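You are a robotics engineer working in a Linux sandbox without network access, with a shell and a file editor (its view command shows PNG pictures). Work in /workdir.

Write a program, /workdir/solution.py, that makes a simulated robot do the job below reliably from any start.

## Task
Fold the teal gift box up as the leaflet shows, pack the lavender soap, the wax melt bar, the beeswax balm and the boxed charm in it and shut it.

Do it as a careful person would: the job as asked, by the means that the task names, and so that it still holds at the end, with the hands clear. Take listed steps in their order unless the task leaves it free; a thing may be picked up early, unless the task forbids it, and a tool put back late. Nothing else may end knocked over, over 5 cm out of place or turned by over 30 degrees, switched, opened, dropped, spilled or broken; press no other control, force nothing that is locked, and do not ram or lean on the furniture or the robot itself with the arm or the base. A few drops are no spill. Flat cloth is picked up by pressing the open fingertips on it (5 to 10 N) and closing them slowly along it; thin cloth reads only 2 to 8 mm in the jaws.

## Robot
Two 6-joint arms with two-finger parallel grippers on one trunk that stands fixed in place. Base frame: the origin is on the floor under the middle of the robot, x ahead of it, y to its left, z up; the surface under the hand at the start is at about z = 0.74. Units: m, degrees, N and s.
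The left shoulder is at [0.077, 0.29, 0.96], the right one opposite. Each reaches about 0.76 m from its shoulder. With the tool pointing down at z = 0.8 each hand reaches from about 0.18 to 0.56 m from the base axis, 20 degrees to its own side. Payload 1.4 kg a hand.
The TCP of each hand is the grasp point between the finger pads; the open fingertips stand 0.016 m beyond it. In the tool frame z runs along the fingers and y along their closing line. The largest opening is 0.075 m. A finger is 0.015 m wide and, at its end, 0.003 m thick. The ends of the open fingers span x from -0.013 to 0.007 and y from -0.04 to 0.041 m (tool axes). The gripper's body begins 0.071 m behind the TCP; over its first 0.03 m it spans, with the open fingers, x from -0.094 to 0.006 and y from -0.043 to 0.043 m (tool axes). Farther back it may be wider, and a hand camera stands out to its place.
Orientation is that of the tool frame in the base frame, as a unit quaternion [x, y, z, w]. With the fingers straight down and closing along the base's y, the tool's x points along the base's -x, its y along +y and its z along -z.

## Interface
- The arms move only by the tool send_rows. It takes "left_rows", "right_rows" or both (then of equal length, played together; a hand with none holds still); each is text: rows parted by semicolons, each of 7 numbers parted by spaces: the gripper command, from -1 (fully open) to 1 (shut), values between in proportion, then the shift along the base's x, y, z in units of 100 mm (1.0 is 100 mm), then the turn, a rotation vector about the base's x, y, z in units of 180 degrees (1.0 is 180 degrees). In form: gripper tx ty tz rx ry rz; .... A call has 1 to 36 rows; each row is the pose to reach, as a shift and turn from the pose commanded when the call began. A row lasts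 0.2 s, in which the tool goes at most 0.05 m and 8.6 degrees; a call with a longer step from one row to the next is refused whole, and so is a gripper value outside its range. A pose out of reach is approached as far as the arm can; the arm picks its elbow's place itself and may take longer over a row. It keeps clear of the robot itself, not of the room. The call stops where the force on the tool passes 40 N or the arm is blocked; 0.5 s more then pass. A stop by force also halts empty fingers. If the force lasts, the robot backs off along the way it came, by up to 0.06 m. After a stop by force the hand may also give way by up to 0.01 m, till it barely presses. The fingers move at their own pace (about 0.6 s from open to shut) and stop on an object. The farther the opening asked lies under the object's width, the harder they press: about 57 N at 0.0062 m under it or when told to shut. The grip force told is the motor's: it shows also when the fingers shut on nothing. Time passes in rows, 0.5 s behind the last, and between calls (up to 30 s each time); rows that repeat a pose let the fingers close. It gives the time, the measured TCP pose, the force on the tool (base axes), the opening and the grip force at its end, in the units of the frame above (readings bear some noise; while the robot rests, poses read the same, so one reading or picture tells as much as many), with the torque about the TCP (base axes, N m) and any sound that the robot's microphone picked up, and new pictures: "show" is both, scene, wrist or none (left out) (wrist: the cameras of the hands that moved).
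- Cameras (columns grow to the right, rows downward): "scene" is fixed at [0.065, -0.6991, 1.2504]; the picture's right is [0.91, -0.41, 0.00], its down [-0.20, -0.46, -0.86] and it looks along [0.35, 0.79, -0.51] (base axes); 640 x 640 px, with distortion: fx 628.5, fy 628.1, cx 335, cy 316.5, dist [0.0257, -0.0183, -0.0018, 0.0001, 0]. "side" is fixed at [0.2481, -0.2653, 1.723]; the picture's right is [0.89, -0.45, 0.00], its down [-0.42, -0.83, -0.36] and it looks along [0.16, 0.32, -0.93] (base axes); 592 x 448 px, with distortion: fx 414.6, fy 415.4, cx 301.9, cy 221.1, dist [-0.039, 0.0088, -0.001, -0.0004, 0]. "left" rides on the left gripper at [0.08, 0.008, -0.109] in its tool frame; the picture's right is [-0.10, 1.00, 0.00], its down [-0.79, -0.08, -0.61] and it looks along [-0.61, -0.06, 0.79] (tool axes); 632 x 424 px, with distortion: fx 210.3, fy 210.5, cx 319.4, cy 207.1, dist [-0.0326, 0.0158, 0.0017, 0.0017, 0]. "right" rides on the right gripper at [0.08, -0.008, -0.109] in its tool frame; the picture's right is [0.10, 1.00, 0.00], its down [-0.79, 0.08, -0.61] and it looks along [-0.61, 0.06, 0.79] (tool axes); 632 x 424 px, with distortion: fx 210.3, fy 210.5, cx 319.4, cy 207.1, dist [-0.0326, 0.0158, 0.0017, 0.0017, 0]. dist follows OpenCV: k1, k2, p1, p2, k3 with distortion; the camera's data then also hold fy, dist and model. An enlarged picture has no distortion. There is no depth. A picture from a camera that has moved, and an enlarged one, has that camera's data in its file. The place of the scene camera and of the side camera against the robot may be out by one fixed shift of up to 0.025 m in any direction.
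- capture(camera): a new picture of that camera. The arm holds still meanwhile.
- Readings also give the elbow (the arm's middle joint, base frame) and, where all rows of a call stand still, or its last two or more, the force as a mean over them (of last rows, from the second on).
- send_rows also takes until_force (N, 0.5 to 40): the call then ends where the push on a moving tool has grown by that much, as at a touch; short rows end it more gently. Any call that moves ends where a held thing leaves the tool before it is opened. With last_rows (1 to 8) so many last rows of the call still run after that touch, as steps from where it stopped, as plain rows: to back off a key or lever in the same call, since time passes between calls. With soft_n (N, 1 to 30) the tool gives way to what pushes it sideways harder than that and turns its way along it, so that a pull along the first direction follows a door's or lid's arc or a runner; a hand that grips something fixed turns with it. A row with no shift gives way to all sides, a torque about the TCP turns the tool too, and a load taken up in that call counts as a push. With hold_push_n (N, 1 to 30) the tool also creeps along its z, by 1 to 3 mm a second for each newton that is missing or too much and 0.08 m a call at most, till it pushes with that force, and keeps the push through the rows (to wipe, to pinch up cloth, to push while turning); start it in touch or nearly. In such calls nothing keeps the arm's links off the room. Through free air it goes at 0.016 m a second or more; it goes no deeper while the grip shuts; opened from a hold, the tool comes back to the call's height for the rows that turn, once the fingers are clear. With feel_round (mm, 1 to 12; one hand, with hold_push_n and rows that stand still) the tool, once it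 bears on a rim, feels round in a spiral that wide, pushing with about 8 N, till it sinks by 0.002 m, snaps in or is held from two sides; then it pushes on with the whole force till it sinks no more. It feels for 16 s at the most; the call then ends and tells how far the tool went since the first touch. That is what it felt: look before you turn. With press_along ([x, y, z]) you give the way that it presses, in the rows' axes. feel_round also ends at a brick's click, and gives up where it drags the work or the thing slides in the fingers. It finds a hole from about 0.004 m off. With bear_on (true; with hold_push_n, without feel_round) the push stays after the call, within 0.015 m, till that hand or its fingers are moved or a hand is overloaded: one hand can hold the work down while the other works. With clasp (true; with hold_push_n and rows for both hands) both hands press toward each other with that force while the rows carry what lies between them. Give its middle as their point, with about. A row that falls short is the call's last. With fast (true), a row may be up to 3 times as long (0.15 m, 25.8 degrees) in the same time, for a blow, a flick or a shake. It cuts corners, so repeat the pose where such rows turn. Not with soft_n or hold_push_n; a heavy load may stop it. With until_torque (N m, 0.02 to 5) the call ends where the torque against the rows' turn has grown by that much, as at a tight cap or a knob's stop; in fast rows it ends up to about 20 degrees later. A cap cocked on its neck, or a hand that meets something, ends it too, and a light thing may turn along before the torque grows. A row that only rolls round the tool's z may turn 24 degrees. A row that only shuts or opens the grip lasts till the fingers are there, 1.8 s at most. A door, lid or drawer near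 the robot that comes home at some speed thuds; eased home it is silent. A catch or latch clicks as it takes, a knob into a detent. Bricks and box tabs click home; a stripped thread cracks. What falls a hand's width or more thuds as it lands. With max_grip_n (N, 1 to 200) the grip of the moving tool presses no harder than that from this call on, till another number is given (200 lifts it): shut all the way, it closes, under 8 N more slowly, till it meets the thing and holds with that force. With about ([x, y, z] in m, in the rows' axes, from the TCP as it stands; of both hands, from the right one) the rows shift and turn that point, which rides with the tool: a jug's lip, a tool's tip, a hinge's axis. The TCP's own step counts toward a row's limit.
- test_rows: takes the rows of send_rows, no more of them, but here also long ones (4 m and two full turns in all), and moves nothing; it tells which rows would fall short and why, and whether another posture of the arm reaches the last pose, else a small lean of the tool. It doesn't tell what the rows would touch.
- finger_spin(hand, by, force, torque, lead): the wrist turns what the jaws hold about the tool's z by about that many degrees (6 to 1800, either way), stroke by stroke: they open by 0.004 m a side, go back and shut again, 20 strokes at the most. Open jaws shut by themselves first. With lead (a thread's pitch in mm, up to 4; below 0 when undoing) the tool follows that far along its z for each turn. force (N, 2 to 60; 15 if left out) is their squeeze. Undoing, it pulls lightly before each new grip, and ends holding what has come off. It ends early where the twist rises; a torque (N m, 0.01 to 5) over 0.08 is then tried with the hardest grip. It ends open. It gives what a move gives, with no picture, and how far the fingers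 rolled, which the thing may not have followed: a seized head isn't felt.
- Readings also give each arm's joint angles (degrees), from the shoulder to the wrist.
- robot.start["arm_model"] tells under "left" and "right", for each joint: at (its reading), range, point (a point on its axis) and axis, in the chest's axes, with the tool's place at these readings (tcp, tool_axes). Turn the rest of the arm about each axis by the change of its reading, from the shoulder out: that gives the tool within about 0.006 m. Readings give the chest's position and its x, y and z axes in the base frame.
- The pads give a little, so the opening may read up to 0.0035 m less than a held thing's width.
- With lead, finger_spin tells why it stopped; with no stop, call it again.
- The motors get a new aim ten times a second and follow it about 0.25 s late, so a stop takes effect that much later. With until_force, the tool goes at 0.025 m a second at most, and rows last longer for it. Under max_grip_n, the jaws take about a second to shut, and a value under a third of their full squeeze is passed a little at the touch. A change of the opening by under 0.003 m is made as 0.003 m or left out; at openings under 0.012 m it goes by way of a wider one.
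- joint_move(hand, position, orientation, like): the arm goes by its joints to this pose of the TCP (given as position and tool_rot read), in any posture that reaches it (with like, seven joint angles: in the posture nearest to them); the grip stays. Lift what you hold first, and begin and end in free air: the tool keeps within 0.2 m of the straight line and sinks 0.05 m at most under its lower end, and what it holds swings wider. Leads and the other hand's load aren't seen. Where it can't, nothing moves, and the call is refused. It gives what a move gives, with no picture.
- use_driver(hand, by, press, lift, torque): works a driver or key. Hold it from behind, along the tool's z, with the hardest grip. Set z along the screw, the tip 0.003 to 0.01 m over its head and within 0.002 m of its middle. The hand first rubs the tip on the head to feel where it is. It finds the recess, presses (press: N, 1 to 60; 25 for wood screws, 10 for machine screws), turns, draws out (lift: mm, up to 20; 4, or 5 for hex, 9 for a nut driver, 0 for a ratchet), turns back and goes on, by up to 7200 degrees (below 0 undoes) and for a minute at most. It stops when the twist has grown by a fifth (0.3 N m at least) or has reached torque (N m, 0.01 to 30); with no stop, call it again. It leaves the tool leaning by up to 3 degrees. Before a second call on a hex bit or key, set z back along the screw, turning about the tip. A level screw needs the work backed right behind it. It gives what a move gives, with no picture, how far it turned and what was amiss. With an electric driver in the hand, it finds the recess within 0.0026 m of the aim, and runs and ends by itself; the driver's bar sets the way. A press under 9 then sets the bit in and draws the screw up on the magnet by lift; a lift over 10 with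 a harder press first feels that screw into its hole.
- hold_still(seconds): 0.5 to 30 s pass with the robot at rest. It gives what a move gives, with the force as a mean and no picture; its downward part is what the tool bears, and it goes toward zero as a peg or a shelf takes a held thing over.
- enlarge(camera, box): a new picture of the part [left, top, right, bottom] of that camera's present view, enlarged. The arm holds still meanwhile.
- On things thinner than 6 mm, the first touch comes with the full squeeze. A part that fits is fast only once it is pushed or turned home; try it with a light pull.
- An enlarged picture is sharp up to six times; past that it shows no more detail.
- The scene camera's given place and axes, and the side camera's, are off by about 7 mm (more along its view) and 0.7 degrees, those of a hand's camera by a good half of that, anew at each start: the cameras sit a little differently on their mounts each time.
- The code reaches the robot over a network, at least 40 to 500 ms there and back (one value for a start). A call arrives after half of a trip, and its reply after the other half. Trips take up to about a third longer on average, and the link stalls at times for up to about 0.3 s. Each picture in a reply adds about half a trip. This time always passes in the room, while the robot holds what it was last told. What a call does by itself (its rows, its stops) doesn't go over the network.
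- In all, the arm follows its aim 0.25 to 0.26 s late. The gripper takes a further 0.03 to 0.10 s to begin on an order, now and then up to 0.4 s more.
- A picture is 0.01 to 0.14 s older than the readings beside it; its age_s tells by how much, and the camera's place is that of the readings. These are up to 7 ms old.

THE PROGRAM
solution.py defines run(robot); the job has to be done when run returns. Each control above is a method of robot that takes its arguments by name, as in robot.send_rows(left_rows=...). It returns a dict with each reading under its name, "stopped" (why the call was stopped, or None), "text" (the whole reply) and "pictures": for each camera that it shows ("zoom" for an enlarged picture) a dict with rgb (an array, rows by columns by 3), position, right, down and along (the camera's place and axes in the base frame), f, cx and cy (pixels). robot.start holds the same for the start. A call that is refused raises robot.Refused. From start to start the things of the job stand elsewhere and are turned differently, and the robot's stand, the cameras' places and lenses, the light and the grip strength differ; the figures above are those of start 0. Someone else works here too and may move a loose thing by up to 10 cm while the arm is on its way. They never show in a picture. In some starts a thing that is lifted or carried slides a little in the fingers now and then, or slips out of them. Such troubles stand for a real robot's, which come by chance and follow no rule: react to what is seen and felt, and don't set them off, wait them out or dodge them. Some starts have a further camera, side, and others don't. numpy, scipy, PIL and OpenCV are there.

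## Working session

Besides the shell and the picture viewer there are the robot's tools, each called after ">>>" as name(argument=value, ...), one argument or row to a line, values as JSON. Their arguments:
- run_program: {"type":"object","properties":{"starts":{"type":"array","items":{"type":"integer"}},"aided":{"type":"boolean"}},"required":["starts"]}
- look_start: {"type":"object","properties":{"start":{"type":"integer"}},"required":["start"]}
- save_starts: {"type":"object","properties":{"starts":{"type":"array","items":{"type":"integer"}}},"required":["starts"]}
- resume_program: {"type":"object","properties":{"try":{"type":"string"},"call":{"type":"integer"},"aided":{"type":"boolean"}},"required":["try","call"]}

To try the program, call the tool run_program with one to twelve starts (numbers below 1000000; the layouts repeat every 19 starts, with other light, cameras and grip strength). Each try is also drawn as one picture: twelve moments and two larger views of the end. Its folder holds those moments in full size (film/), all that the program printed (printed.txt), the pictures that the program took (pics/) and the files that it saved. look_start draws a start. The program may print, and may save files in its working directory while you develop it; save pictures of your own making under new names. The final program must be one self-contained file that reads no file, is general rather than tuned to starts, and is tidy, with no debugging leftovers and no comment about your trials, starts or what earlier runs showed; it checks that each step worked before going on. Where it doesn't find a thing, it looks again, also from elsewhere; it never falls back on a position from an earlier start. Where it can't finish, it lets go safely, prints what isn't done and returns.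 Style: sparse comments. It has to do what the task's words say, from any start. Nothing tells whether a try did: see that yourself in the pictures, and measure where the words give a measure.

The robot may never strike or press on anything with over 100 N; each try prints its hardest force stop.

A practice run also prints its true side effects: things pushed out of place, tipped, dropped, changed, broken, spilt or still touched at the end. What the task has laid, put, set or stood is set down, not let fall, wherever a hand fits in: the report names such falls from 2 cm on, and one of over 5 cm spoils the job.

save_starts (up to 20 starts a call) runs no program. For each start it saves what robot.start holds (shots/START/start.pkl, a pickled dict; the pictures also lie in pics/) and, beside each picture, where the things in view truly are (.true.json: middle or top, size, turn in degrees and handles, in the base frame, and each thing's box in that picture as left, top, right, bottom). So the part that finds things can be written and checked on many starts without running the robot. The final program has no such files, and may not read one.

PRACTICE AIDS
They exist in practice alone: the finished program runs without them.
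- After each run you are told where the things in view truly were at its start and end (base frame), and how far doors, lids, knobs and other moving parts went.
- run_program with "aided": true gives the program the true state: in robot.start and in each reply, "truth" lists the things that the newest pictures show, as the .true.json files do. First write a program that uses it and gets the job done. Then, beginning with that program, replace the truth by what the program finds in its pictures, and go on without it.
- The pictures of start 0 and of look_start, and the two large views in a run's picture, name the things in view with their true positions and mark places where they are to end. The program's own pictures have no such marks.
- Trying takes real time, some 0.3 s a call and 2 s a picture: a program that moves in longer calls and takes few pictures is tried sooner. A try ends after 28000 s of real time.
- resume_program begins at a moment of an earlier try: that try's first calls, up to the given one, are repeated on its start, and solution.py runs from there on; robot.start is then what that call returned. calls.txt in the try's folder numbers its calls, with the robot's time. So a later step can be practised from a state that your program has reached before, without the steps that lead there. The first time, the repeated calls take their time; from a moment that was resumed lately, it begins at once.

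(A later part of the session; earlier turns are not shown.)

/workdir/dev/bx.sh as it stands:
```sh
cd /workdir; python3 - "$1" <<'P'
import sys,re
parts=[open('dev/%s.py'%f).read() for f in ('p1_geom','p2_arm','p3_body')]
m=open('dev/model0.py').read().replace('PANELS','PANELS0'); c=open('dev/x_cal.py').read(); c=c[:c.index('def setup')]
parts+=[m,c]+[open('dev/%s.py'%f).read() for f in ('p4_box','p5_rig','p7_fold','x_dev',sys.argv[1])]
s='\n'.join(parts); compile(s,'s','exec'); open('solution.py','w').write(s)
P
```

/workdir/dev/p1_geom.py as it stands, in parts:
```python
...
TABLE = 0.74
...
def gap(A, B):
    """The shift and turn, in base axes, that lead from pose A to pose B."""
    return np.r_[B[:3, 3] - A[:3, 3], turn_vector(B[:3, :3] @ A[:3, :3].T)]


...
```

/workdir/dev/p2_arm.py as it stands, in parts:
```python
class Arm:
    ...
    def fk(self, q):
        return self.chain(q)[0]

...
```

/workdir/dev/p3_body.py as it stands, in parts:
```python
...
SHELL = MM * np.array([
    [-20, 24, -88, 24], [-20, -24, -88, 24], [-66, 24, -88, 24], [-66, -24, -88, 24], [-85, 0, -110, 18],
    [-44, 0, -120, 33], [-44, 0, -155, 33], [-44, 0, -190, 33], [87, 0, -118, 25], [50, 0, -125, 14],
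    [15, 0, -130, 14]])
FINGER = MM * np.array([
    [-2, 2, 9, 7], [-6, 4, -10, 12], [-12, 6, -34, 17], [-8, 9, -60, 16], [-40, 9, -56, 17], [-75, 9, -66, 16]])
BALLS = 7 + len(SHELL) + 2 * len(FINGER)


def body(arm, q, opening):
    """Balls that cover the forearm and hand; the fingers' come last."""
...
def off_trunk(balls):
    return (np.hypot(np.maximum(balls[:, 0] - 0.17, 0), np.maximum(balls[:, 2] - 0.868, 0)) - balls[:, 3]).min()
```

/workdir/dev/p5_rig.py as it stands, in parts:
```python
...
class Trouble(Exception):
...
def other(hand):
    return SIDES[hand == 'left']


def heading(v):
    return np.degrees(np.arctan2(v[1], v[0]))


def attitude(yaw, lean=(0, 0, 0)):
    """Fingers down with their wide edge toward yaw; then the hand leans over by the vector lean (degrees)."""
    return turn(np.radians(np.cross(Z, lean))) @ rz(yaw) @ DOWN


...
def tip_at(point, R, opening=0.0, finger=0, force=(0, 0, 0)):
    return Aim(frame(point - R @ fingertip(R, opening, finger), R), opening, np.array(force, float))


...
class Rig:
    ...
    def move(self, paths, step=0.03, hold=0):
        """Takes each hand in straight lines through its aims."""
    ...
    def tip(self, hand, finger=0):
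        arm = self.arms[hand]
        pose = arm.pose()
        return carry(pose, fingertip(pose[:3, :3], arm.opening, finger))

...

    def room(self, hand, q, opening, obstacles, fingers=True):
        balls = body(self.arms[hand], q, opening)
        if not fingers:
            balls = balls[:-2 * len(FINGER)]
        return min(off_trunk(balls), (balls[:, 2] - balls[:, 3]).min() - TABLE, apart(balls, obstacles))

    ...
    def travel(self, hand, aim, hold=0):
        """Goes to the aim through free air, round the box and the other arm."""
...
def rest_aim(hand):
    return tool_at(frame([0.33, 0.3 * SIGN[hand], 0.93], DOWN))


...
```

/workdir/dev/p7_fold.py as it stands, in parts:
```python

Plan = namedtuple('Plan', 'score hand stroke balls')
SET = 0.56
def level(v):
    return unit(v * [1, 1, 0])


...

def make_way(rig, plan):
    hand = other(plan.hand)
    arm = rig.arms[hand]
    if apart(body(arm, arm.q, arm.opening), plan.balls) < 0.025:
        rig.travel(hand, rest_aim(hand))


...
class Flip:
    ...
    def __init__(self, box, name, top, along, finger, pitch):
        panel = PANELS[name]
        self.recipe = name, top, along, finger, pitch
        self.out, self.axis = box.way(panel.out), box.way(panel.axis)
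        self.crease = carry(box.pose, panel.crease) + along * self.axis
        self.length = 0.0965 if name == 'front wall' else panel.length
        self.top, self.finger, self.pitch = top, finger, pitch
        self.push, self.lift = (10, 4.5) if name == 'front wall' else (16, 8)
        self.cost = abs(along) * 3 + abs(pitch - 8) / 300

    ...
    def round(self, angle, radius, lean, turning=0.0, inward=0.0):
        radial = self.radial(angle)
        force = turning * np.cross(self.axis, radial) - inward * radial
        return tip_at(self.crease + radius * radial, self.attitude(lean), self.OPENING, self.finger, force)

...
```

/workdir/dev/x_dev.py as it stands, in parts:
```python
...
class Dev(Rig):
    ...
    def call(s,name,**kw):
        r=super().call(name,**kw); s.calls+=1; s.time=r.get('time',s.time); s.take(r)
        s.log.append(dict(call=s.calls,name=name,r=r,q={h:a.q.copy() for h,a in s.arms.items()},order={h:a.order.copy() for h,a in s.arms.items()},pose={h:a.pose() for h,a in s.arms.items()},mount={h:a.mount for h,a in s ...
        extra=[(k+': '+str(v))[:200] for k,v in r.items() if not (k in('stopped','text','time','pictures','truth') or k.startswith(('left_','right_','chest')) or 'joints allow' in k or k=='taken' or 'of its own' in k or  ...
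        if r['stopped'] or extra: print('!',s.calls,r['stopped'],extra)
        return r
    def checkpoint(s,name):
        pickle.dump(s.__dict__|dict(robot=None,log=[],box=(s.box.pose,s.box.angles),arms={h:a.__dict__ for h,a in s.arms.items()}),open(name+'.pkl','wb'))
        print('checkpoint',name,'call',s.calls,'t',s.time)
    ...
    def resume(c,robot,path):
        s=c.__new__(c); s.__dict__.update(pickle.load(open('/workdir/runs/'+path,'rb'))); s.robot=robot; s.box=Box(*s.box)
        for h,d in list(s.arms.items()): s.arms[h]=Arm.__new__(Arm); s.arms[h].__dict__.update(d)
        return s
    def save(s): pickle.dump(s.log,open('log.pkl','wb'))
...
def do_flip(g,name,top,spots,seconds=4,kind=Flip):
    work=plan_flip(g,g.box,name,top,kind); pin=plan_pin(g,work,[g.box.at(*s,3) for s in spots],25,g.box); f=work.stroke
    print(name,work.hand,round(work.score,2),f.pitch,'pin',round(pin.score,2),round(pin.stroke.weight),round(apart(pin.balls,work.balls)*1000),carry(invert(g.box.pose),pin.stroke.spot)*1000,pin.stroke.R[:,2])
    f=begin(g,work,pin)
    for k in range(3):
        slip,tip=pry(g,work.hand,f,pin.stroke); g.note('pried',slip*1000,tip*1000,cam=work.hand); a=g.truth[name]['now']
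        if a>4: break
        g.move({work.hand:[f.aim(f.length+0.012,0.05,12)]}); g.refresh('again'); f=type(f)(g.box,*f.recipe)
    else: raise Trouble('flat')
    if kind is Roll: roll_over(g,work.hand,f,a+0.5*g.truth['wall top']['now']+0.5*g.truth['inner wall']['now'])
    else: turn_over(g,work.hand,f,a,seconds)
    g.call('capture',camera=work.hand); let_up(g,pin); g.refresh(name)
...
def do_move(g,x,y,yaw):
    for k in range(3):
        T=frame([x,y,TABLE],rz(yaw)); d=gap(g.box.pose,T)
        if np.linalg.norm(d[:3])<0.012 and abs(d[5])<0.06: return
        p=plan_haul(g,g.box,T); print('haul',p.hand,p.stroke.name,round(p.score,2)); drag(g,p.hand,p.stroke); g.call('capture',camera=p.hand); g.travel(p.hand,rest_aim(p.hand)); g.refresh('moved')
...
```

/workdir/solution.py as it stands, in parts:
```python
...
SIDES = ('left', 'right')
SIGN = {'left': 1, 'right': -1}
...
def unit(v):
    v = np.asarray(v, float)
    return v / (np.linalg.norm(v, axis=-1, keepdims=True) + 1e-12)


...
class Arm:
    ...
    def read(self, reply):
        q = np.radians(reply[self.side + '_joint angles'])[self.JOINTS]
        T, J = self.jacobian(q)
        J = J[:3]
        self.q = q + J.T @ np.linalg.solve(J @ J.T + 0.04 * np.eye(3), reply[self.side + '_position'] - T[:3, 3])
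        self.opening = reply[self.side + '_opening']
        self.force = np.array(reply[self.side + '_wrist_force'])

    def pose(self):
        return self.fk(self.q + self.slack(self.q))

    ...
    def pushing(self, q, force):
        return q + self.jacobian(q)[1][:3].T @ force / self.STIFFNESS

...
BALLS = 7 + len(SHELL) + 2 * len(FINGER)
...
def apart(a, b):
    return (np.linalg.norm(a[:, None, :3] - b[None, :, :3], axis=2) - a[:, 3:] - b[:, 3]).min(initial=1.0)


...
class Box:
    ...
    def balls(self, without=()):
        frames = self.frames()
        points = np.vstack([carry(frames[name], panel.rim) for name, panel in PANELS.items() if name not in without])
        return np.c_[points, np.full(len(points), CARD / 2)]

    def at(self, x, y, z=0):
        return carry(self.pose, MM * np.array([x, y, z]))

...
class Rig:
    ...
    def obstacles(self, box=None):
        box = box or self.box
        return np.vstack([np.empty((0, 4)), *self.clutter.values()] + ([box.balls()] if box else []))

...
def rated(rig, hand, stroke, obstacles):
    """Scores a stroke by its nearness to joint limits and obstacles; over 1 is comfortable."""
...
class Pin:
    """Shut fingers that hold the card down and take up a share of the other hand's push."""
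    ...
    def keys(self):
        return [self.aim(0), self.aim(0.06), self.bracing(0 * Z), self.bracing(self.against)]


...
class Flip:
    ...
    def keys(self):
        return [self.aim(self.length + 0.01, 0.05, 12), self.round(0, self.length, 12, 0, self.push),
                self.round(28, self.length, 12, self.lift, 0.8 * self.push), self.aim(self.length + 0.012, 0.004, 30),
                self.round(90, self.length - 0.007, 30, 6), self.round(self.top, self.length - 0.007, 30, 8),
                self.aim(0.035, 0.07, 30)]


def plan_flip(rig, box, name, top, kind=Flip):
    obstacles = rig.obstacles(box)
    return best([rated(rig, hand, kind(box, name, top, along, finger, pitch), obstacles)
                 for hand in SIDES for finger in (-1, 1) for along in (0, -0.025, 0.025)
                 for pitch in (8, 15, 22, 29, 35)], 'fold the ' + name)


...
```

```bash
cd /workdir; cat > dev/lg.py <<'E'
import pickle,sys,numpy as np
np.set_printoptions(suppress=True,precision=1,linewidth=220)
L=pickle.load(open(f'/workdir/runs/{sys.argv[1]}/log.pkl','rb')); a,b=int(sys.argv[2]),int(sys.argv[3])
for l in L:
    r=l['r']
    if a<=l['call']<=b and 'left_position' in r and l['name'] not in('capture','enlarge'):
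        for h in sys.argv[4:]: print(l['call'],r['time'],h[0],l['pose'][h][:3,3]*1000,np.degrees(l['q'][h]).round(0),np.degrees(l['order'][h]-l['q'][h]),r[h+'_wrist_force'],r[h+'_opening'])
E
python3 dev/lg.py 029_start6 150 158 left right; cut -c1-150 runs/029_start6/printed.txt | head -16
```

```text
150 282.7 l [397.5  44.  818.5] [33. 54. 64. 66. 81. -3.] [ 0.1 -0.9 -1.3  0.8  0.6  0. ] [0.3, -0.6, -1.6] 0.0
150 282.7 r [552.3 -58.8 760. ] [18. 58. 79.  8. 62.  1.] [ 0.3  1.2  0.3 -2.3 -0.6 -0.5] [1.0, -0.9, 0.1] 0.0
151 284.6 l [397.7  43.9 818.8] [33. 54. 64. 66. 81. -3.] [ 0.1 -0.8 -1.3  0.8  0.6  0. ] [-0.1, 0.8, -2.2] 0.0
151 284.6 r [554.5 -59.  753.1] [17. 59. 79.  6. 61.  1.] [ 0.5  7.7  4.   8.1  6.2 -2.1] [-4.4, -3.1, 21.9] 0.0
152 287.1 l [567.5 136.2 809.6] [13. 65. 45. 57. 83. 18.] [ 0.3  1.1 -0.6 -1.1  0.5  0.9] [-6.5, 1.9, 0.8] 0.03
152 287.1 r [554.5 -59.  753. ] [17. 59. 79.  6. 61.  1.] [ 0.6  7.7  4.   8.2  6.5 -2.1] [-3.5, -3.2, 20.7] 0.0
155 288.5 l [565.7 135.5 767.7] [14. 68. 48. 52. 83. 19.] [ 0.5  0.5  1.9 -2.3  0.4  0.6] [-0.1, 0.6, 0.6] 0.03
155 288.5 r [554.5 -59.  752.9] [17. 59. 79.  6. 61.  1.] [ 0.6  7.6  4.   8.2  6.5 -2.1] [-3.9, -2.8, 21.4] 0.0
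156 289.8 l [566.8 129.  767.3] [14. 68. 48. 50. 83. 19.] [ 0.4 -1.5  2.1 -1.6 -0.5  0.6] [3.3, -0.3, -0.4] 0.03
156 289.8 r [554.4 -59.  752.9] [17. 59. 79.  6. 61.  1.] [ 0.6  7.6  4.1  8.2  6.6 -2.1] [-3.4, -3.3, 21.6] 0.0
157 291.0 l [566.2 129.  766.3] [14. 68. 48. 50. 83. 19.] [ 0.4 -2.1  1.8 -1.4 -0.6  0.6] [4.8, -0.6, -0.8] 0.03
157 291.0 r [554.5 -59.1 752.9] [17. 59. 79.  6. 61.  1.] [ 0.6  7.6  4.1  8.2  6.6 -2.1] [-2.7, -3.0, 21.3] 0.0
158 294.2 l [559.9  87.7 762.3] [17. 69. 48. 48. 80. 21.] [ 3.8  1.2 -1.3 -3.6 -9.4  2.9] [-1.1, 0.5, 0.0] 0.03
158 294.2 r [547.  -27.1 757.6] [20. 60. 79.  3. 57.  2.] [ 1.8  6.3  3.6  8.3  3.6 -0.9] [1.2, 1.2, 1.1] 0.0
left back ear left 0.92 75 0.9
92 pinned [0.372, 0.006, 0.741] -91.0 0 rse=79 lse=80
97 top (np.float64(-0.003364249881580675), 2) [0.372, 0.007, 0.741] -90.0 0 rse=79 lse=74 lber=147
101 left back ear [0.372, 0.007, 0.742] -90.0 0 rse=79 lse=73 lber=84
left front ear left 0.76 60 0.98
108 pinned [0.372, 0.007, 0.741] -90.0 0 rse=79 lse=73 lber=84
113 top (np.float64(-0.008791842035350798), 2) [0.372, 0.007, 0.741] -90.0 0 lfer=125 rse=79 lse=84 lber=84
117 left front ear [0.372, 0.007, 0.742] -90.0 0 lfer=71 rse=79 lse=80 lber=84
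right back ear right 0.92 -75 0.89
123 pinned [0.372, 0.007, 0.742] -90.0 0 rse=79 lse=80 lber=84
128 top (np.float64(-0.004448124938065103), 2) [0.372, 0.007, 0.742] -90.0 0 rse=74 lse=80 rber=152 lber=84
132 right back ear [0.372, 0.007, 0.742] -90.0 0 rse=72 lse=80 rber=87 lber=84
right front ear right 0.76 -60 0.98
139 pinned [0.372, 0.007, 0.741] -90.0 0 lfer=71 rse=72 lse=80 rber=87 lber=84
144 top (np.float64(-0.005122293560083715), 2) [0.372, 0.007, 0.741] -90.0 0 rfer=134 lfer=71 rse=84 lse=80 rber=87 lber=84
148 right front ear [0.372, 0.007, 0.742] -90.0 0 rfer=76 lfer=71 rse=78 lse=80 rber=87 lber=84
```

```bash
cd /workdir; cat > dev/e11.py <<'E'
def run(robot):
    g=Dev.resume(robot,'029_start6/ears.pkl'); h='left'; a=g.arms[h]
    try:
        g.travel('right',rest_aim('right'))
        for lean,pitch,x in ((0,15,0.58),(30,15,0.58),(0,0,0.48),(30,0,0.36)):
            spot=np.array([x,0.36,TABLE]); reach=level(spot-a.points[0]); R=attitude(heading(reach),-lean*Y-pitch*reach)
            g.travel(h,tip_at(spot+0.06*Z,R)); g.move({h:[tip_at(spot+0.008*Z,R)]})
            try:
                for f in (12,18,21,24,27,30,33):
                    g.move({h:[tip_at(spot,R,force=-f*Z)]},step=0.008)
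                    d=gap(a.fk(a.q),a.sent); txt=(lean,x,f,round(np.linalg.norm(d[:3])*1000),round(np.degrees(np.linalg.norm(d[3:]))),np.degrees(a.order-a.q).round(0),a.force,((g.tip(h)-spot)*1000).round(0))
            except Trouble as e: pass
            print(*txt)
            g.move({h:[tip_at(spot,R),tip_at(spot+0.06*Z,R)]})
    finally: g.save()
E
sed -i "s/if r\['stopped'\] or extra: print('!',s.calls,r\['stopped'\],extra)/if r['stopped'] or extra: print('!',s.calls,(r['stopped'] or '')[:90],extra if not r['stopped'] else '')/" dev/x_dev.py
sh dev/bx.sh e11
```

```text
(no output)
```

>>> resume_program(
  try="029_start6",
  call=148,
)

```text
start 6: the program crashed; ended at 314 s after 28 calls; force stops 0; side effects: none; picture: runs/030_start6/film.png
truly, at the start (base frame, m): teal gift box middle [0.386, -0.015, 0.741], turned -100.0 degrees; lavender soap middle [0.34, 0.211, 0.749], turned -44.0 degrees; teal gift box inside top [0.388, -0.015, 0.743], turned -100.0 degrees; wax melt bar middle [0.445, 0.23, 0.748], turned -3.0 degrees; beeswax balm middle [0.358, -0.214, 0.749], turned -13.0 degrees; boxed charm middle [0.567, -0.224, 0.748], turned -34.0 degrees; teal gift box right front ear middle [0.267, -0.11, 0.741], turned to -0.0 degrees (shut 90.0, open 0.0); teal gift box left front ear middle [0.305, 0.115, 0.741], turned to -0.0 degrees (shut 90.0, open 0.0); teal gift box right side middle [0.367, -0.127, 0.741], turned to 0.0 degrees (shut 90.0, open 0.0); teal gift box left side middle [0.406, 0.098, 0.741], turned to 0.0 degrees (shut 90.0, open 0.0); teal gift box front wall middle [0.288, 0.002, 0.741], turned to -0.0 degrees (shut 90.0, open 0.0); teal gift box wall top middle [0.263, 0.006, 0.741], turned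 to -0.0 degrees (shut 90.0, open 0.0); teal gift box inner wall middle [0.238, 0.011, 0.741], turned to -0.0 degrees (shut 90.0, open 0.0); teal gift box right back ear middle [0.464, -0.144, 0.741], turned to 0.0 degrees (shut 90.0, open 0.0); teal gift box left back ear middle [0.503, 0.081, 0.741], turned to 0.0 degrees (shut 90.0, open 0.0); teal gift box back wall middle [0.484, -0.032, 0.741], turned to -0.0 degrees (shut 90.0, open 0.0)
truly, at the end (base frame, m): teal gift box middle [0.372, 0.007, 0.742], turned -90.0 degrees; lavender soap middle [0.34, 0.211, 0.749], turned -44.0 degrees; teal gift box inside top [0.374, 0.007, 0.743], turned -90.0 degrees; wax melt bar middle [0.445, 0.23, 0.748], turned -3.0 degrees; beeswax balm middle [0.328, -0.428, 0.749], turned -14.0 degrees; boxed charm middle [0.446, -0.428, 0.748], turned -35.0 degrees; teal gift box right side middle [0.372, -0.089, 0.764], turned to 78.3 degrees (shut 90.0, open 0.0); teal gift box right front ear middle [0.292, -0.062, 0.769], turned to 76.4 degrees (shut 90.0, open 0.0); teal gift box right back ear middle [0.446, -0.065, 0.769], turned to 87.5 degrees (shut 90.0, open 0.0); teal gift box left lid wing middle [0.569, 0.109, 0.742], turned to 0.1 degrees (shut 90.0, open 0.0); teal gift box left side middle [0.373, 0.102, 0.764], turned to 80.4 degrees (shut 90.0, open 0.0); teal gift box left back ear middle [0.449, 0.076, 0.768], turned to 84.4 degrees (shut 90.0, open 0.0); teal gift box right lid wing middle [0.568, -0.099, 0.742], turned to 0.0 degrees (shut 90.0, open 0.0); teal gift box front wall middle [0.273, 0.007, 0.742], turned to 0.0 degrees (shut 90.0, open 0.0); teal gift box left front ear middle [0.291, 0.076, 0.768], turned to 71.4 degrees (shut 90.0, open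 0.0); teal gift box wall top middle [0.247, 0.008, 0.742], turned to -0.0 degrees (shut 90.0, open 0.0)
truly, parts that move: teal gift box right front ear turns from 90 (shut) to 0 (open) degrees: -0 at the start, -0.6 to 134.4 on the way, 76.4 at the end; teal gift box left front ear turns from 90 (shut) to 0 (open) degrees: -0 at the start, -0.6 to 125.8 on the way, 71.4 at the end; teal gift box right side turns from 90 (shut) to 0 (open) degrees: 0 at the start, 0 to 84.3 on the way, 78.3 at the end; teal gift box left side turns from 90 (shut) to 0 (open) degrees: 0 at the start, 0 to 84.6 on the way, 80.4 at the end; teal gift box front wall turns from 90 (shut) to 0 (open) degrees: -0 at the start, -0 to -0 on the way, 0 at the end; teal gift box wall top turns from 90 (shut) to 0 (open) degrees: -0 at the start, -0 to -0 on the way, -0 at the end; teal gift box inner wall turns from 90 (shut) to 0 (open) degrees: -0 at the start, -0 to -0 on the way, -0 at the end; teal gift box right back ear turns from 90 (shut) to 0 (open) degrees: 0 at the start, -0.6 to 152.9 on the way, 87.5 at the end
! 157 stopped in row 1 (left hand): the arm was blocked (hand on something outside); the command 
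0 0.58 27 119 13 [ 0. 10.  5. -2.  0.  1.] [-4.3 -0.9 30. ] [-13.   2.  -9.]
! 165 stopped in row 1 (left hand): the arm was blocked (hand on something outside); the command 
30 0.58 24 116 14 [ -0.   9.   3.  -5. -12.   3.] [-3.5 -2.  30.5] [-22.  -3.  -7.]
0 0.48 33 101 0 [ -0.  11.   3. -14.  -0.   0.] [4.1 1.  6.3] [-15.  -2.   1.]
! 176  ['left hand out of reach, approached as far as the arm can: row 14 (row 14: joint 4 at its end (1 is at the shoulder); short by 0.006 m and 0.0 degrees)']
Traceback (most recent call last):
  File "solution.py", line 1052, in run
    g.move({h:[tip_at(spot,R),tip_at(spot+0.06*Z,R)]})
    ~~~~~~^^^^^^^^^^^^^^^^^^^^^^^^^^^^^^^^^^^^^^^^^^^^
  File "solution.py", line 516, in move
    self.send({hand: rows + rows[-1:] * hold for hand, rows in steps.items()})
    ~~~~~~~~~^^^^^^^^^^^^^^^^^^^^^^^^^^^^^^^^^^^^^^^^^^^^^^^^^^^^^^^^^^^^^^^^^
  File "solution.py", line 487, in send
    raise Trouble('a hand fell short')
<run_path>.Trouble: a hand fell short
```

```bash
cd /workdir; python3 dev/lg.py 030_start6 150 176 left; python3 - <<'E'
import pickle
L=pickle.load(open('/workdir/runs/030_start6/log.pkl','rb'))
for l in L:
    if l['call'] in (157,172,173,174,175): print(l['call'],[k for k in l['r']['text'].split('\n') if not k.startswith(('left_','right_','chest','time'))])
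E
```

```text
150 281.8 l [574.3 360.1 815.1] [-8. 64. 44. 62. 91.  1.] [-0.2  2.  -2.6 -0.3  0.7  1. ] [-7.2, 0.3, -0.6] 0.0
151 283.1 l [577.  363.2 762.3] [-8. 69. 47. 54. 91.  1.] [ 0.1  0.6  1.3 -1.5  0.5  0.5] [-1.2, 0.2, 1.9] 0.0
152 284.5 l [573.8 362.7 755.1] [-8. 69. 48. 53. 91.  1.] [ 0.1  5.4  2.7 -1.5  0.4  0.6] [0.1, -0.6, 15.7] 0.0
153 285.6 l [573.5 362.4 754.7] [-8. 69. 48. 53. 91.  1.] [ 0.   7.4  3.9 -1.6  0.4  0.6] [-4.3, -0.4, 22.5] 0.0
154 286.6 l [572.4 362.5 754.4] [-8. 69. 48. 54. 91.  1.] [ 0.1  8.5  4.3 -1.6  0.4  0.6] [-2.2, -0.9, 24.4] 0.0
155 287.7 l [570.7 362.  752.7] [-8. 69. 48. 54. 91.  1.] [ 0.   9.4  4.7 -1.7  0.3  0.6] [-4.4, -0.7, 28.1] 0.0
156 288.5 l [567.6 361.9 747.9] [-8. 69. 49. 54. 91.  1.] [ 0.1 10.1  4.9 -1.5  0.3  0.6] [-4.3, -0.9, 30.0] 0.0
157 289.3 l [575.3 362.7 755.4] [-8. 69. 47. 54. 91.  1.] [ 0.1 11.3  7.  -1.7  0.4  0.6] [5.9, 0.9, 5.0] 0.0
158 290.7 l [575.7 359.6 805.4] [-7. 65. 44. 61. 91.  1.] [ 0.3 -1.5 -2.6  1.9  0.1 -0.2] [-0.4, 0.4, -1.3] 0.0
159 292.5 l [572.8 344.7 806.8] [  3.  66.  47.  59. 121.   8.] [ 0.2  1.7 -1.1 -0.8  3.1 -0. ] [-0.2, -0.2, 1.6] 0.0
160 293.5 l [565.1 348.9 756. ] [  3.  70.  50.  52. 123.   8.] [-0.   1.4 -1.1 -2.4  0.8 -0.6] [0.6, -0.5, 2.3] 0.0
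161 295.0 l [563.5 349.3 753.8] [  3.  71.  50.  52. 125.   8.] [-0.3  6.2  0.8 -3.4 -6.3  0.9] [-3.7, -1.2, 17.9] 0.0
162 296.1 l [563.  348.9 753.1] [  4.  71.  49.  53. 125.   8.] [-0.4  7.5  3.1 -4.7 -9.5  1.6] [-5.2, -1.8, 25.2] 0.0
163 297.0 l [562.2 348.9 752.7] [  4.  71.  50.  53. 125.   8.] [ -0.4   8.7   3.2  -4.6 -10.9   2.1] [-2.4, -1.5, 26.2] 0.0
164 297.8 l [558.8 348.9 747.4] [  4.  72.  50.  53. 125.   8.] [ -0.4   9.3   3.4  -4.7 -12.4   2.5] [-3.5, -2.0, 30.5] 0.0
165 299.0 l [565.  349.3 753.9] [  4.  72.  48.  54. 125.   8.] [ -0.5   9.9   6.1  -5.7 -14.5   3.1] [6.2, -2.3, 3.4] 0.0
166 300.5 l [577.1 351.6 803.1] [  3.  67.  46.  58. 123.   7.] [-0.2 -1.8 -1.8  1.5 -0.2 -0.7] [-0.5, -0.5, -0.9] 0.0
167 302.4 l [473.9 365.  803.8] [-9. 55. 64. 66. 92.  1.] [-0.1 -2.  -0.9  1.8 -2.2 -0.7] [5.1, 0.9, -0.8] 0.0
168 303.5 l [465.  359.1 757.1] [-9. 59. 69. 59. 90.  0.] [ 0.   1.2 -1.7 -0.9 -0.1  0. ] [-1.0, -0.2, -0.1] 0.0
169 304.9 l [465.1 359.  756.4] [-9. 59. 69. 59. 90.  0.] [ 0.   5.1  0.5 -6.6 -0.2  0.1] [-4.6, -0.8, 19.0] 0.0
170 306.0 l [464.8 358.9 756.2] [-9. 59. 69. 59. 90.  0.] [-0.   6.9  1.1 -8.7 -0.2  0.1] [-3.9, -0.7, 24.8] 0.0
171 306.8 l [464.5 358.9 756.1] [-9. 59. 69. 59. 90.  0.] [ 0.   7.7  1.4 -9.7 -0.2  0.1] [-3.8, -1.0, 28.3] 0.0
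172 307.7 l [463.4 358.8 754.3] [-9. 60. 69. 59. 90.  0.] [ -0.    8.3   1.8 -10.8  -0.2   0.1] [-3.4, -0.4, 30.9] 0.0
173 308.5 l [462.5 358.7 752.3] [-9. 60. 68. 59. 90.  0.] [  0.    8.7   2.5 -12.1  -0.3   0.1] [-4.0, -0.4, 33.5] 0.0
174 309.4 l [461.3 358.3 751.6] [-9. 60. 69. 59. 90.  0.] [  0.    9.6   2.6 -13.1  -0.2   0.1] [-2.3, -0.7, 35.3] 0.0
175 310.7 l [464.9 358.5 757.2] [-9. 60. 68. 60. 90.  0.] [ -0.1  11.1   3.4 -14.4  -0.3   0.2] [4.1, 1.0, 6.3] 0.0
176 314.2 l [494.5 363.6 894.6] [-9. 57. 41. 87. 90.  0.] [  0.   -3.1  20.9 -19.1  -0.1   0. ] [1.4, -0.2, -1.4] 0.0
157 ["left joints allow a turn about the tool's z of: [120.0, -120.0]", 'stops so far: 1', 'stopped in row 1 (left hand): the arm was blocked (hand on something outside); the commanded pose is now the measured one']
172 ["left joints allow a turn about the tool's z of: [120.0, -120.0]", 'stops so far: 2']
173 ["left joints allow a turn about the tool's z of: [120.0, -120.0]", 'stops so far: 2']
174 ["left joints allow a turn about the tool's z of: [120.0, -120.0]", 'stops so far: 2']
175 ["left joints allow a turn about the tool's z of: [120.0, -120.0]", 'stops so far: 2']
```

```bash
cd /workdir; cat > dev/t4.py <<'E'
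exec(open('/workdir/solution.py').read())
g=Dev.resume(None,'029_start6/ears.pkl')
for cx in (0.372,0.32):
  g.box.pose[0,3]=cx
  work=plan_flip(g,g.box,'left lid wing',165); print(cx,work.hand,work.score,work.stroke.recipe)
  hand='right'; standing=g.obstacles(); standing=standing[standing[:,2]+standing[:,3]>TABLE+0.01]
  against=max((a.force for a in work.stroke.keys()),key=np.linalg.norm)
  for sp in ((200,0),(200,-20),(225,-20)):
    spot=g.box.at(*sp,3); reach=level(spot-g.arms[hand].points[0]); away=level(spot-work.balls[-1,:3]); out=[]
    for yaw,lean,pitch in itertools.product((0,-25,25,-45,45,-90,90),(0,10,20,30),(-10,0,10,20,30)):
        pin=Pin(spot,attitude(heading(reach)+yaw,lean*away-pitch*reach),18,against,0); p=rated(g,hand,pin,standing)
        if p.score>-1: out.append((min(p.score,apart(p.balls,work.balls)/0.03,0.5+apart(p.balls[-4*BALLS:],standing)/0.015),yaw,lean,pitch,p.score,apart(p.balls,work.balls)*1000,apart(p.balls[-4*BALLS:],work.balls[-7*BALLS:])*1000,apart(p.balls[-4*BALLS:],standing)*1000,np.degrees(np.arccos(-pin.R[2,2]))))
    print(sp); print(np.array(sorted(out,key=lambda o:-(o[0]-o[-1]/60))[:4]))
E
python3 dev/t4.py
```

```text
0.372 left 0.9766666666666667 ('left lid wing', 165, 0, 1, 15)
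(200, 0)
[[ -0.07 -45.    20.    10.     1.    -1.96  24.07  38.72  28.48]
 [ -0.26 -90.    10.    10.     1.    -7.86  22.07  77.47  18.85]
 [ -0.16 -90.    20.    10.     1.    -4.9   25.53  67.78  28.48]
 [ -0.14 -90.    30.     0.     1.    -4.34  27.09  75.23  30.  ]]
(200, -20)
[[  0.38 -45.    20.    10.     1.    11.43  44.24  36.86  28.15]
 [  0.42 -45.    30.    10.     1.    12.57  47.51  20.79  37.93]
 [  0.4  -45.    20.    20.     0.96  11.95  46.49  13.89  37.21]
 [  0.09 -90.    10.    10.     1.     2.56  35.42  76.3   18.61]]
(225, -20)
[[  1.   -45.    30.    20.     1.    32.65  54.79  16.54  45.01]
 [  0.79 -45.    20.    20.     1.    23.84  52.11  27.85  35.83]
 [  0.83 -90.    30.    20.     0.98  24.81  50.75  74.7   45.01]
 [  0.67 -45.    10.    30.     0.99  20.04  48.96  14.67  36.92]]
0.32 left 1.0 ('left lid wing', 165, 0, 1, 8)
(200, 0)
[[ -0.18 -90.    10.    10.     1.    -5.28  21.9   74.96  19.25]
 [ -0.   -45.    30.     0.     1.    -0.1   24.71  38.22  30.  ]
 [ -0.19 -90.    20.     0.     1.    -5.84  22.49  83.07  20.  ]
 [ -0.05 -45.    20.    10.     1.    -1.51  23.11  33.74  29.  ]]
(200, -20)
[[  0.41 -90.    10.    10.     1.    12.44  40.02  76.93  19.01]
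 [  0.41 -90.    20.     0.     1.    12.16  42.69  83.9   20.  ]
 [  0.52 -45.    20.    10.     1.    15.58  43.4   31.87  28.68]
 [  0.42 -90.    30.   -10.     1.    12.54  43.86  91.19  22.71]]
(225, -20)
[[  1.   -45.    20.    20.     1.    30.17  51.24  22.32  36.82]
 [  1.   -45.    30.    10.     1.    32.01  53.47  35.06  37.64]
 [  0.74 -90.     0.    30.     1.    22.33  38.89  64.39  30.  ]
 [  0.85 -90.    30.    10.     1.    25.45  49.91  90.43  37.64]]
```

```bash
cd /workdir; python3 - <<'E'
p='dev/p7_fold.py'; s=open(p).read()
a=s.index("Plan = namedtuple"); b=s.index("def make_way")
s=s[:a]+'''Plan = namedtuple('Plan', 'score hand stroke balls ordered', defaults=(None, None, None, None))
SET = 0.56


def level(v):
    return unit(v * [1, 1, 0])


def ramp(x, xs, ys):
    return float(np.interp(x, xs, ys))


def rated(rig, hand, stroke, obstacles):
    """Scores a stroke by its nearness to joint limits and obstacles; 1 is comfortable."""
    arm, aims = rig.arms[hand], stroke.keys()
    joints = rig.joints(hand, aims)
    if joints is None:
        return Plan(-9)
    # The robot keeps its commands, not just its arms, clear of itself; a push is commanded well past the touch.
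    orders = [arm.pushing(q, aim.force) for q, aim in zip(joints, aims)]
    balls, ordered = (np.array([body(arm, q, aim.opening) for q, aim in zip(qs, aims)]) for qs in (joints, orders))
    solid = np.vstack(balls[:, :-2 * len(FINGER)])
    room = min(off_trunk(np.vstack(balls)), off_trunk(np.vstack(ordered)), off_table(solid), apart(solid, obstacles))
    score = min(1, min(map(arm.margin, joints)) / 12, 0.3 + min(map(arm.margin, orders)) / 8, 0.4 + room / 0.025)
    return Plan(score - stroke.cost, hand, stroke, balls, ordered)


def best(plans, what):
    plan = max(plans, key=lambda plan: plan.score, default=Plan(-9))
    if plan.score < -0.3:
        raise Trouble(f'no hand can {what}')
    return plan


class Pin:
    """Shut fingers that hold the card down and take up a share of the other hand's push."""

    def __init__(self, spot, R, weight, against, cost):
        self.spot, self.R, self.weight, self.against, self.cost = spot, R, weight, against, cost

    def aim(self, height):
        return tip_at(self.spot + Z * height, self.R)

    def bracing(self, force):
        return tip_at(self.spot, self.R, force=-self.weight * Z - 0.4 * force * [1, 1, 0])

    def keys(self):
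        return [self.aim(0.06), self.bracing(0 * Z), self.bracing(self.against)]


def plan_pin(rig, work, spots, weight, box):
    hand, plans = other(work.hand), []
    standing = rig.obstacles(box)
    standing = standing[standing[:, 2] + standing[:, 3] > TABLE + 0.01]
    forces = np.array([aim.force for aim in work.stroke.keys()])
    hard = np.linalg.norm(forces, axis=1) > 9
    against = hard.any() * max(forces, key=np.linalg.norm)
    for rank, spot in enumerate(spots):
        reach = (spot - rig.arms[hand].points[0]) * [1, 1, 0]
        away, force = level(spot - work.balls[1, -1, :3]), min(weight, 10 / np.linalg.norm(reach))
        for yaw, lean, pitch in itertools.product((0, -45, 45, -90, 90), (10, 20, 30), (-10, 0, 10, 20)):
            R = attitude(heading(reach) + yaw, lean * away - pitch * unit(reach))
            pin = Pin(spot, R, force, against, 0.05 * rank + abs(yaw) / 1000 + (1 + R[2, 2]) * 1.5)
            plan = rated(rig, hand, pin, standing)
            if plan.score > -0.3:
                ordered = min(apart(plan.ordered[1 + braced], balls) for braced, balls in zip(hard, work.ordered))
                room = min(ordered / 0.025, apart(plan.balls[1], np.vstack(work.balls)) / 0.03,
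                           0.5 + apart(np.vstack(plan.balls), standing) / 0.015)
                plans.append(plan._replace(score=min(plan.score, room - pin.cost)))
    return best(plans, 'hold the card down')


'''+s[b:]
s=s.replace("apart(body(arm, arm.q, arm.opening), plan.balls) < 0.025","apart(body(arm, arm.q, arm.opening), np.vstack([*plan.balls, *plan.ordered])) < 0.025")
s=s.replace("""self.push, self.lift = (10, 4.5) if name == 'front wall' else (16, 8)""","""self.push, self.lift = (10, 4.5) if name == 'front wall' else (13.5, 7) if 'wing' in name else (16, 8)""")
open(p,'w').write(s)
p='dev/p3_body.py'; s=open(p).read()
s+='''

def off_table(balls):
    return (balls[:, 2] - balls[:, 3]).min() - TABLE
'''
s=s.replace("BALLS = 7 + len(SHELL) + 2 * len(FINGER)\n","")
open(p,'w').write(s)
p='dev/p5_rig.py'; s=open(p).read()
s=s.replace("""    def room(self, hand, q, opening, obstacles, fingers=True):
        balls = body(self.arms[hand], q, opening)
        if not fingers:
            balls = balls[:-2 * len(FINGER)]
        return min(off_trunk(balls), (balls[:, 2] - balls[:, 3]).min() - TABLE, apart(balls, obstacles))""","""    def room(self, hand, q, opening, obstacles):
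        balls = body(self.arms[hand], q, opening)
        return min(off_trunk(balls), off_table(balls), apart(balls, obstacles))""")
open(p,'w').write(s)
p='dev/x_dev.py'; s=open(p).read()
s=s.replace("round(apart(pin.balls,work.balls)*1000)","round(apart(pin.balls[1],np.vstack(work.balls))*1000)")
open(p,'w').write(s)
E
cat > dev/e12.py <<'E'
def run(robot):
    g=Dev.resume(robot,'029_start6/ears.pkl')
    try:
        for sd in SIDES: do_flip(g,sd+' lid wing',165,[(195,-SIGN[sd]*y) for y in (5,20,35)])
        g.checkpoint('wings')
        do_move(g,0.39,0.0,-90); g.checkpoint('B')
        do_flip(g,'front wall',90,[(30,0),(30,40),(30,-40)],kind=Roll); g.checkpoint('front')
    finally: g.save()
E
sh dev/bx.sh e12; cat > dev/t4.py <<'E'
exec(open('/workdir/solution.py').read())
g=Dev.resume(None,'029_start6/ears.pkl')
for sd in SIDES:
  t=time.time(); work=plan_flip(g,g.box,sd+' lid wing',165); print(work.hand,work.score,work.stroke.recipe,time.time()-t)
  pin=plan_pin(g,work,[g.box.at(195,-SIGN[sd]*y,3) for y in (5,20,35)],25,g.box); print(pin.score,pin.stroke.spot,pin.stroke.weight,pin.stroke.R[:,2],time.time()-t)
E
python3 dev/t4.py
```

```text
left 0.9766666666666667 ('left lid wing', 165, 0, 1, 15) 0.4370546340942383
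0.7785580050848737 [ 0.57 -0.01  0.74] 17.164555646727006 [ 0.22  0.24 -0.95] 1.369096279144287
right 0.9766666666666667 ('right lid wing', 165, 0, -1, 15) 0.4355196952819824
0.782168803674401 [0.57 0.03 0.74] 17.366293884066575 [ 0.2  -0.24 -0.95] 1.3846263885498047
```

>>> resume_program(
  try="029_start6",
  call=148,
  aided=true,
)

```text
start 6: the program crashed; ended at 328 s after 34 calls; force stops 0; side effects: gw box lid is still touched; picture: runs/031_start6/film.png
truly, at the start (base frame, m): teal gift box middle [0.386, -0.015, 0.741], turned -100.0 degrees; lavender soap middle [0.34, 0.211, 0.749], turned -44.0 degrees; teal gift box inside top [0.388, -0.015, 0.743], turned -100.0 degrees; wax melt bar middle [0.445, 0.23, 0.748], turned -3.0 degrees; beeswax balm middle [0.358, -0.214, 0.749], turned -13.0 degrees; boxed charm middle [0.567, -0.224, 0.748], turned -34.0 degrees; teal gift box right front ear middle [0.267, -0.11, 0.741], turned to -0.0 degrees (shut 90.0, open 0.0); teal gift box left front ear middle [0.305, 0.115, 0.741], turned to -0.0 degrees (shut 90.0, open 0.0); teal gift box right side middle [0.367, -0.127, 0.741], turned to 0.0 degrees (shut 90.0, open 0.0); teal gift box left side middle [0.406, 0.098, 0.741], turned to 0.0 degrees (shut 90.0, open 0.0); teal gift box front wall middle [0.288, 0.002, 0.741], turned to -0.0 degrees (shut 90.0, open 0.0); teal gift box wall top middle [0.263, 0.006, 0.741], turned to -0.0 degrees (shut 90.0, open 0.0); teal gift box inner wall middle [0.238, 0.011, 0.741], turned to -0.0 degrees (shut 90.0, open 0.0); teal gift box right back ear middle [0.464, -0.144, 0.741], turned to 0.0 degrees (shut 90.0, open 0.0); teal gift box left back ear middle [0.503, 0.081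, 0.741], turned to 0.0 degrees (shut 90.0, open 0.0); teal gift box back wall middle [0.484, -0.032, 0.741], turned to -0.0 degrees (shut 90.0, open 0.0)
truly, at the end (base frame, m): teal gift box middle [0.372, 0.006, 0.742], turned -90.0 degrees; lavender soap middle [0.34, 0.211, 0.749], turned -44.0 degrees; teal gift box inside top [0.374, 0.006, 0.743], turned -90.0 degrees; wax melt bar middle [0.445, 0.23, 0.748], turned -3.0 degrees; beeswax balm middle [0.328, -0.428, 0.749], turned -14.0 degrees; boxed charm middle [0.446, -0.428, 0.748], turned -35.0 degrees; teal gift box lid middle [0.566, 0.005, 0.741], turned to 0.0 degrees (shut 90.0, open 0.0); teal gift box left lid wing middle [0.569, 0.109, 0.742], turned to 0.1 degrees (shut 90.0, open 0.0); teal gift box right lid wing middle [0.568, -0.099, 0.741], turned to 0.1 degrees (shut 90.0, open 0.0); teal gift box back wall middle [0.472, 0.006, 0.742], turned to -0.0 degrees (shut 90.0, open 0.0); teal gift box lid flap middle [0.655, 0.004, 0.741], turned to 0.0 degrees (shut 90.0, open 0.0); teal gift box right back ear middle [0.446, -0.065, 0.769], turned to 87.4 degrees (shut 90.0, open 0.0); teal gift box left back ear middle [0.449, 0.076, 0.768], turned to 84.4 degrees (shut 90.0, open 0.0); teal gift box left side middle [0.373, 0.102, 0.764], turned to 80.4 degrees (shut 90.0, open 0.0); teal gift box right side middle [0.372, -0.09, 0.764], turned to 78.3 degrees (shut 90.0, open 0.0); teal gift box right front ear middle [0.292, -0.062, 0.769], turned to 76.4 degrees (shut 90.0, open 0.0)
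truly, parts that move: teal gift box right front ear turns from 90 (shut) to 0 (open) degrees: -0 at the start, -0 to 76.4 on the way, 76.4 at the end; teal gift box left front ear turns from 90 (shut) to 0 (open) degrees: -0 at the start, -0 to 71.4 on the way, 71.4 at the end; teal gift box right side turns from 90 (shut) to 0 (open) degrees: 0 at the start, 0 to 78.3 on the way, 78.3 at the end; teal gift box left side turns from 90 (shut) to 0 (open) degrees: 0 at the start, 0 to 80.4 on the way, 80.4 at the end; teal gift box front wall turns from 90 (shut) to 0 (open) degrees: -0 at the start, -0 to -0 on the way, 0 at the end; teal gift box wall top turns from 90 (shut) to 0 (open) degrees: -0 at the start, -0 to -0 on the way, -0 at the end; teal gift box inner wall turns from 90 (shut) to 0 (open) degrees: -0 at the start, -0 to -0 on the way, -0 at the end; teal gift box right back ear turns from 90 (shut) to 0 (open) degrees: 0 at the start, 0 to 87.5 on the way, 87.4 at the end
left lid wing left 0.98 15 pin 0.78 17 39 [195. -20.   3.] [ 0.22  0.24 -0.95]
155 pinned [0.372, 0.007, 0.742] -90.0 0 rfer=76 rse=78 lse=80 rber=87 lber=84
162 pried [ -6.39 -17.05   0.02] [-5.97 19.11  7.9 ] [0.372, 0.007, 0.742] -90.0 0 rfer=76 rse=78 lse=80 rber=87 lber=84
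164 again [0.372, 0.007, 0.742] -90.0 0 rfer=76 rse=78 lse=80 rber=87 lber=84
171 pried [ -6.12 -16.78  -0.19] [-5.24 19.    7.67] [0.372, 0.006, 0.742] -90.0 0 rfer=76 rse=78 lse=80 rber=87 lber=84
173 again [0.372, 0.006, 0.742] -90.0 0 rfer=76 rse=78 lse=80 rber=87 lber=84
180 pried [ -5.51 -16.06  -0.09] [-4.37 19.29  9.64] [0.372, 0.006, 0.742] -90.0 0 rfer=76 rse=78 lse=80 rber=87 lber=84
182 again [0.372, 0.006, 0.742] -90.0 0 rfer=76 rse=78 lse=80 rber=87 lber=84
Traceback (most recent call last):
  File "solution.py", line 1045, in run
    for sd in SIDES: do_flip(g,sd+' lid wing',165,[(195,-SIGN[sd]*y) for y in (5,20,35)])
                     ~~~~~~~^^^^^^^^^^^^^^^^^^^^^^^^^^^^^^^^^^^^^^^^^^^^^^^^^^^^^^^^^^^^^
  File "solution.py", line 1019, in do_flip
    else: raise Trouble('flat')
          ^^^^^^^^^^^^^^^^^^^^^
<run_path>.Trouble: flat
```

```bash
cd /workdir; python3 dev/lg.py 031_start6 153 161 left; echo; python3 dev/lg.py 027_start11 38 43 left; python3 dev/lg.py 027_start11 68 73 right; ls runs/031_start6/pics | head -20
```

```text
153 288.9 l [568.5 129.1 813.9] [14. 65. 44. 57. 83. 19.] [ 0.2  1.   0.5 -1.5 -0.8  0.6] [-3.8, 1.5, 1.2] 0.03
156 290.4 l [561.7 130.2 767.5] [14. 68. 48. 52. 83. 19.] [ 0.2  0.6  1.6 -2.5 -0.5  0.6] [0.0, 0.7, 1.1] 0.03
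157 291.6 l [566.1 128.7 767.5] [14. 68. 48. 51. 83. 19.] [ 0.2 -1.4  2.  -1.6 -0.6  0.5] [4.3, -0.4, -0.5] 0.03
158 292.8 l [566.  128.7 767.3] [14. 68. 48. 50. 83. 19.] [ 0.1 -1.9  1.8 -1.4 -0.6  0.4] [5.6, -1.1, -1.5] 0.03
159 295.3 l [560.4 103.2 761.1] [17. 69. 48. 49. 82. 20.] [ 3.7  1.7 -1.5 -3.9 -9.7  3. ] [-7.0, 12.0, 3.3] 0.031
160 297.3 l [560.8 100.7 768.8] [17. 68. 48. 50. 84. 21.] [  5.1  -2.7  -2.7  -3.2 -10.7   4.6] [0.6, 13.3, -4.1] 0.0314
161 300.0 l [564.6 144.2 763.1] [ 7. 65. 59. 40. 66. 19.] [-0.2 -1.6  1.1 -1.8 -2.3  0.4] [4.5, 0.3, -0.9] 0.03

38 66.0 l [334.5 123.5 766.8] [ 26.  31. 118.  23.  80.  17.] [ 0.4  0.8  0.6 -2.  -0.4  0.8] [0.3, 0.4, 1.4] 0.0304
39 67.2 l [341.6 118.6 767.2] [ 26.  31. 118.  21.  80.  17.] [ 0.4 -1.2 -0.8 -0.4 -0.4  0.5] [0.2, 0.6, -1.4] 0.0304
40 68.4 l [341.2 118.8 768. ] [ 26.  31. 118.  21.  80.  17.] [ 0.4 -1.4 -0.9  0.7 -0.5 -0.7] [-0.5, -0.2, -1.4] 0.0304
41 71.0 l [339.2 104.  761. ] [ 28.  33. 118.  19.  80.  19.] [  3.2   1.   -2.   -7.3 -11.9   4. ] [-0.5, 14.2, 5.1] 0.0316
42 73.0 l [338.2  96.6 785.6] [ 29.  29. 116.  24.  80.  20.] [  3.6  -1.5  -2.5  -6.9 -11.7   4.9] [0.9, 14.5, 1.1] 0.0316
43 75.9 l [340.1 133.1 764.1] [ 16.  32. 123.  14.  63.  11.] [-0.4  0.9  0.6 -1.3 -2.3 -1. ] [0.1, -0.2, 1.6] 0.0304
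68 119.7 r [ 344.5 -135.6  767.6] [ 22.  29. 122.  19.  80.  24.] [ 0.3  0.9  0.6 -2.1 -0.4  0.5] [-0.3, -0.8, 1.2] 0.0331
69 120.9 r [ 351.2 -132.6  768.3] [ 22.  29. 122.  17.  80.  24.] [ 0.3 -1.   0.6 -0.8 -0.4 -0.4] [3.1, 0.6, -1.1] 0.0299
70 122.1 r [ 351.1 -132.9  768.5] [ 22.  29. 122.  17.  80.  24.] [ 0.3 -1.  -0.7  0.7 -0.4 -0.3] [-0.3, -0.2, -1.8] 0.0299
71 124.7 r [ 350.2 -117.   761.5] [ 24.  31. 121.  15.  80.  26.] [  2.9   0.8  -2.3  -9.  -11.1   3.7] [-4.6, -13.4, 4.6] 0.031
72 126.7 r [ 350.3 -110.3  784.7] [ 25.  27. 119.  20.  80.  27.] [  3.4  -1.8  -3.2  -8.3 -11.2   5. ] [-1.0, -15.7, 0.3] 0.0313
73 129.5 r [ 347.3 -147.7  764. ] [ 12.  29. 129.   6.  63.  19.] [-0.3  1.1  0.5 -1.6 -2.4 -0.9] [0.9, -0.2, 1.7] 0.0299
183_side.json
183_side.png
189_left.json
189_left.png
190_side.json
190_side.png
198_left.json
198_left.png
200_side.json
200_side.png
208_left.json
208_left.png
210_side.json
210_side.png
218_left.json
218_left.png
220_side.json
220_side.png
```

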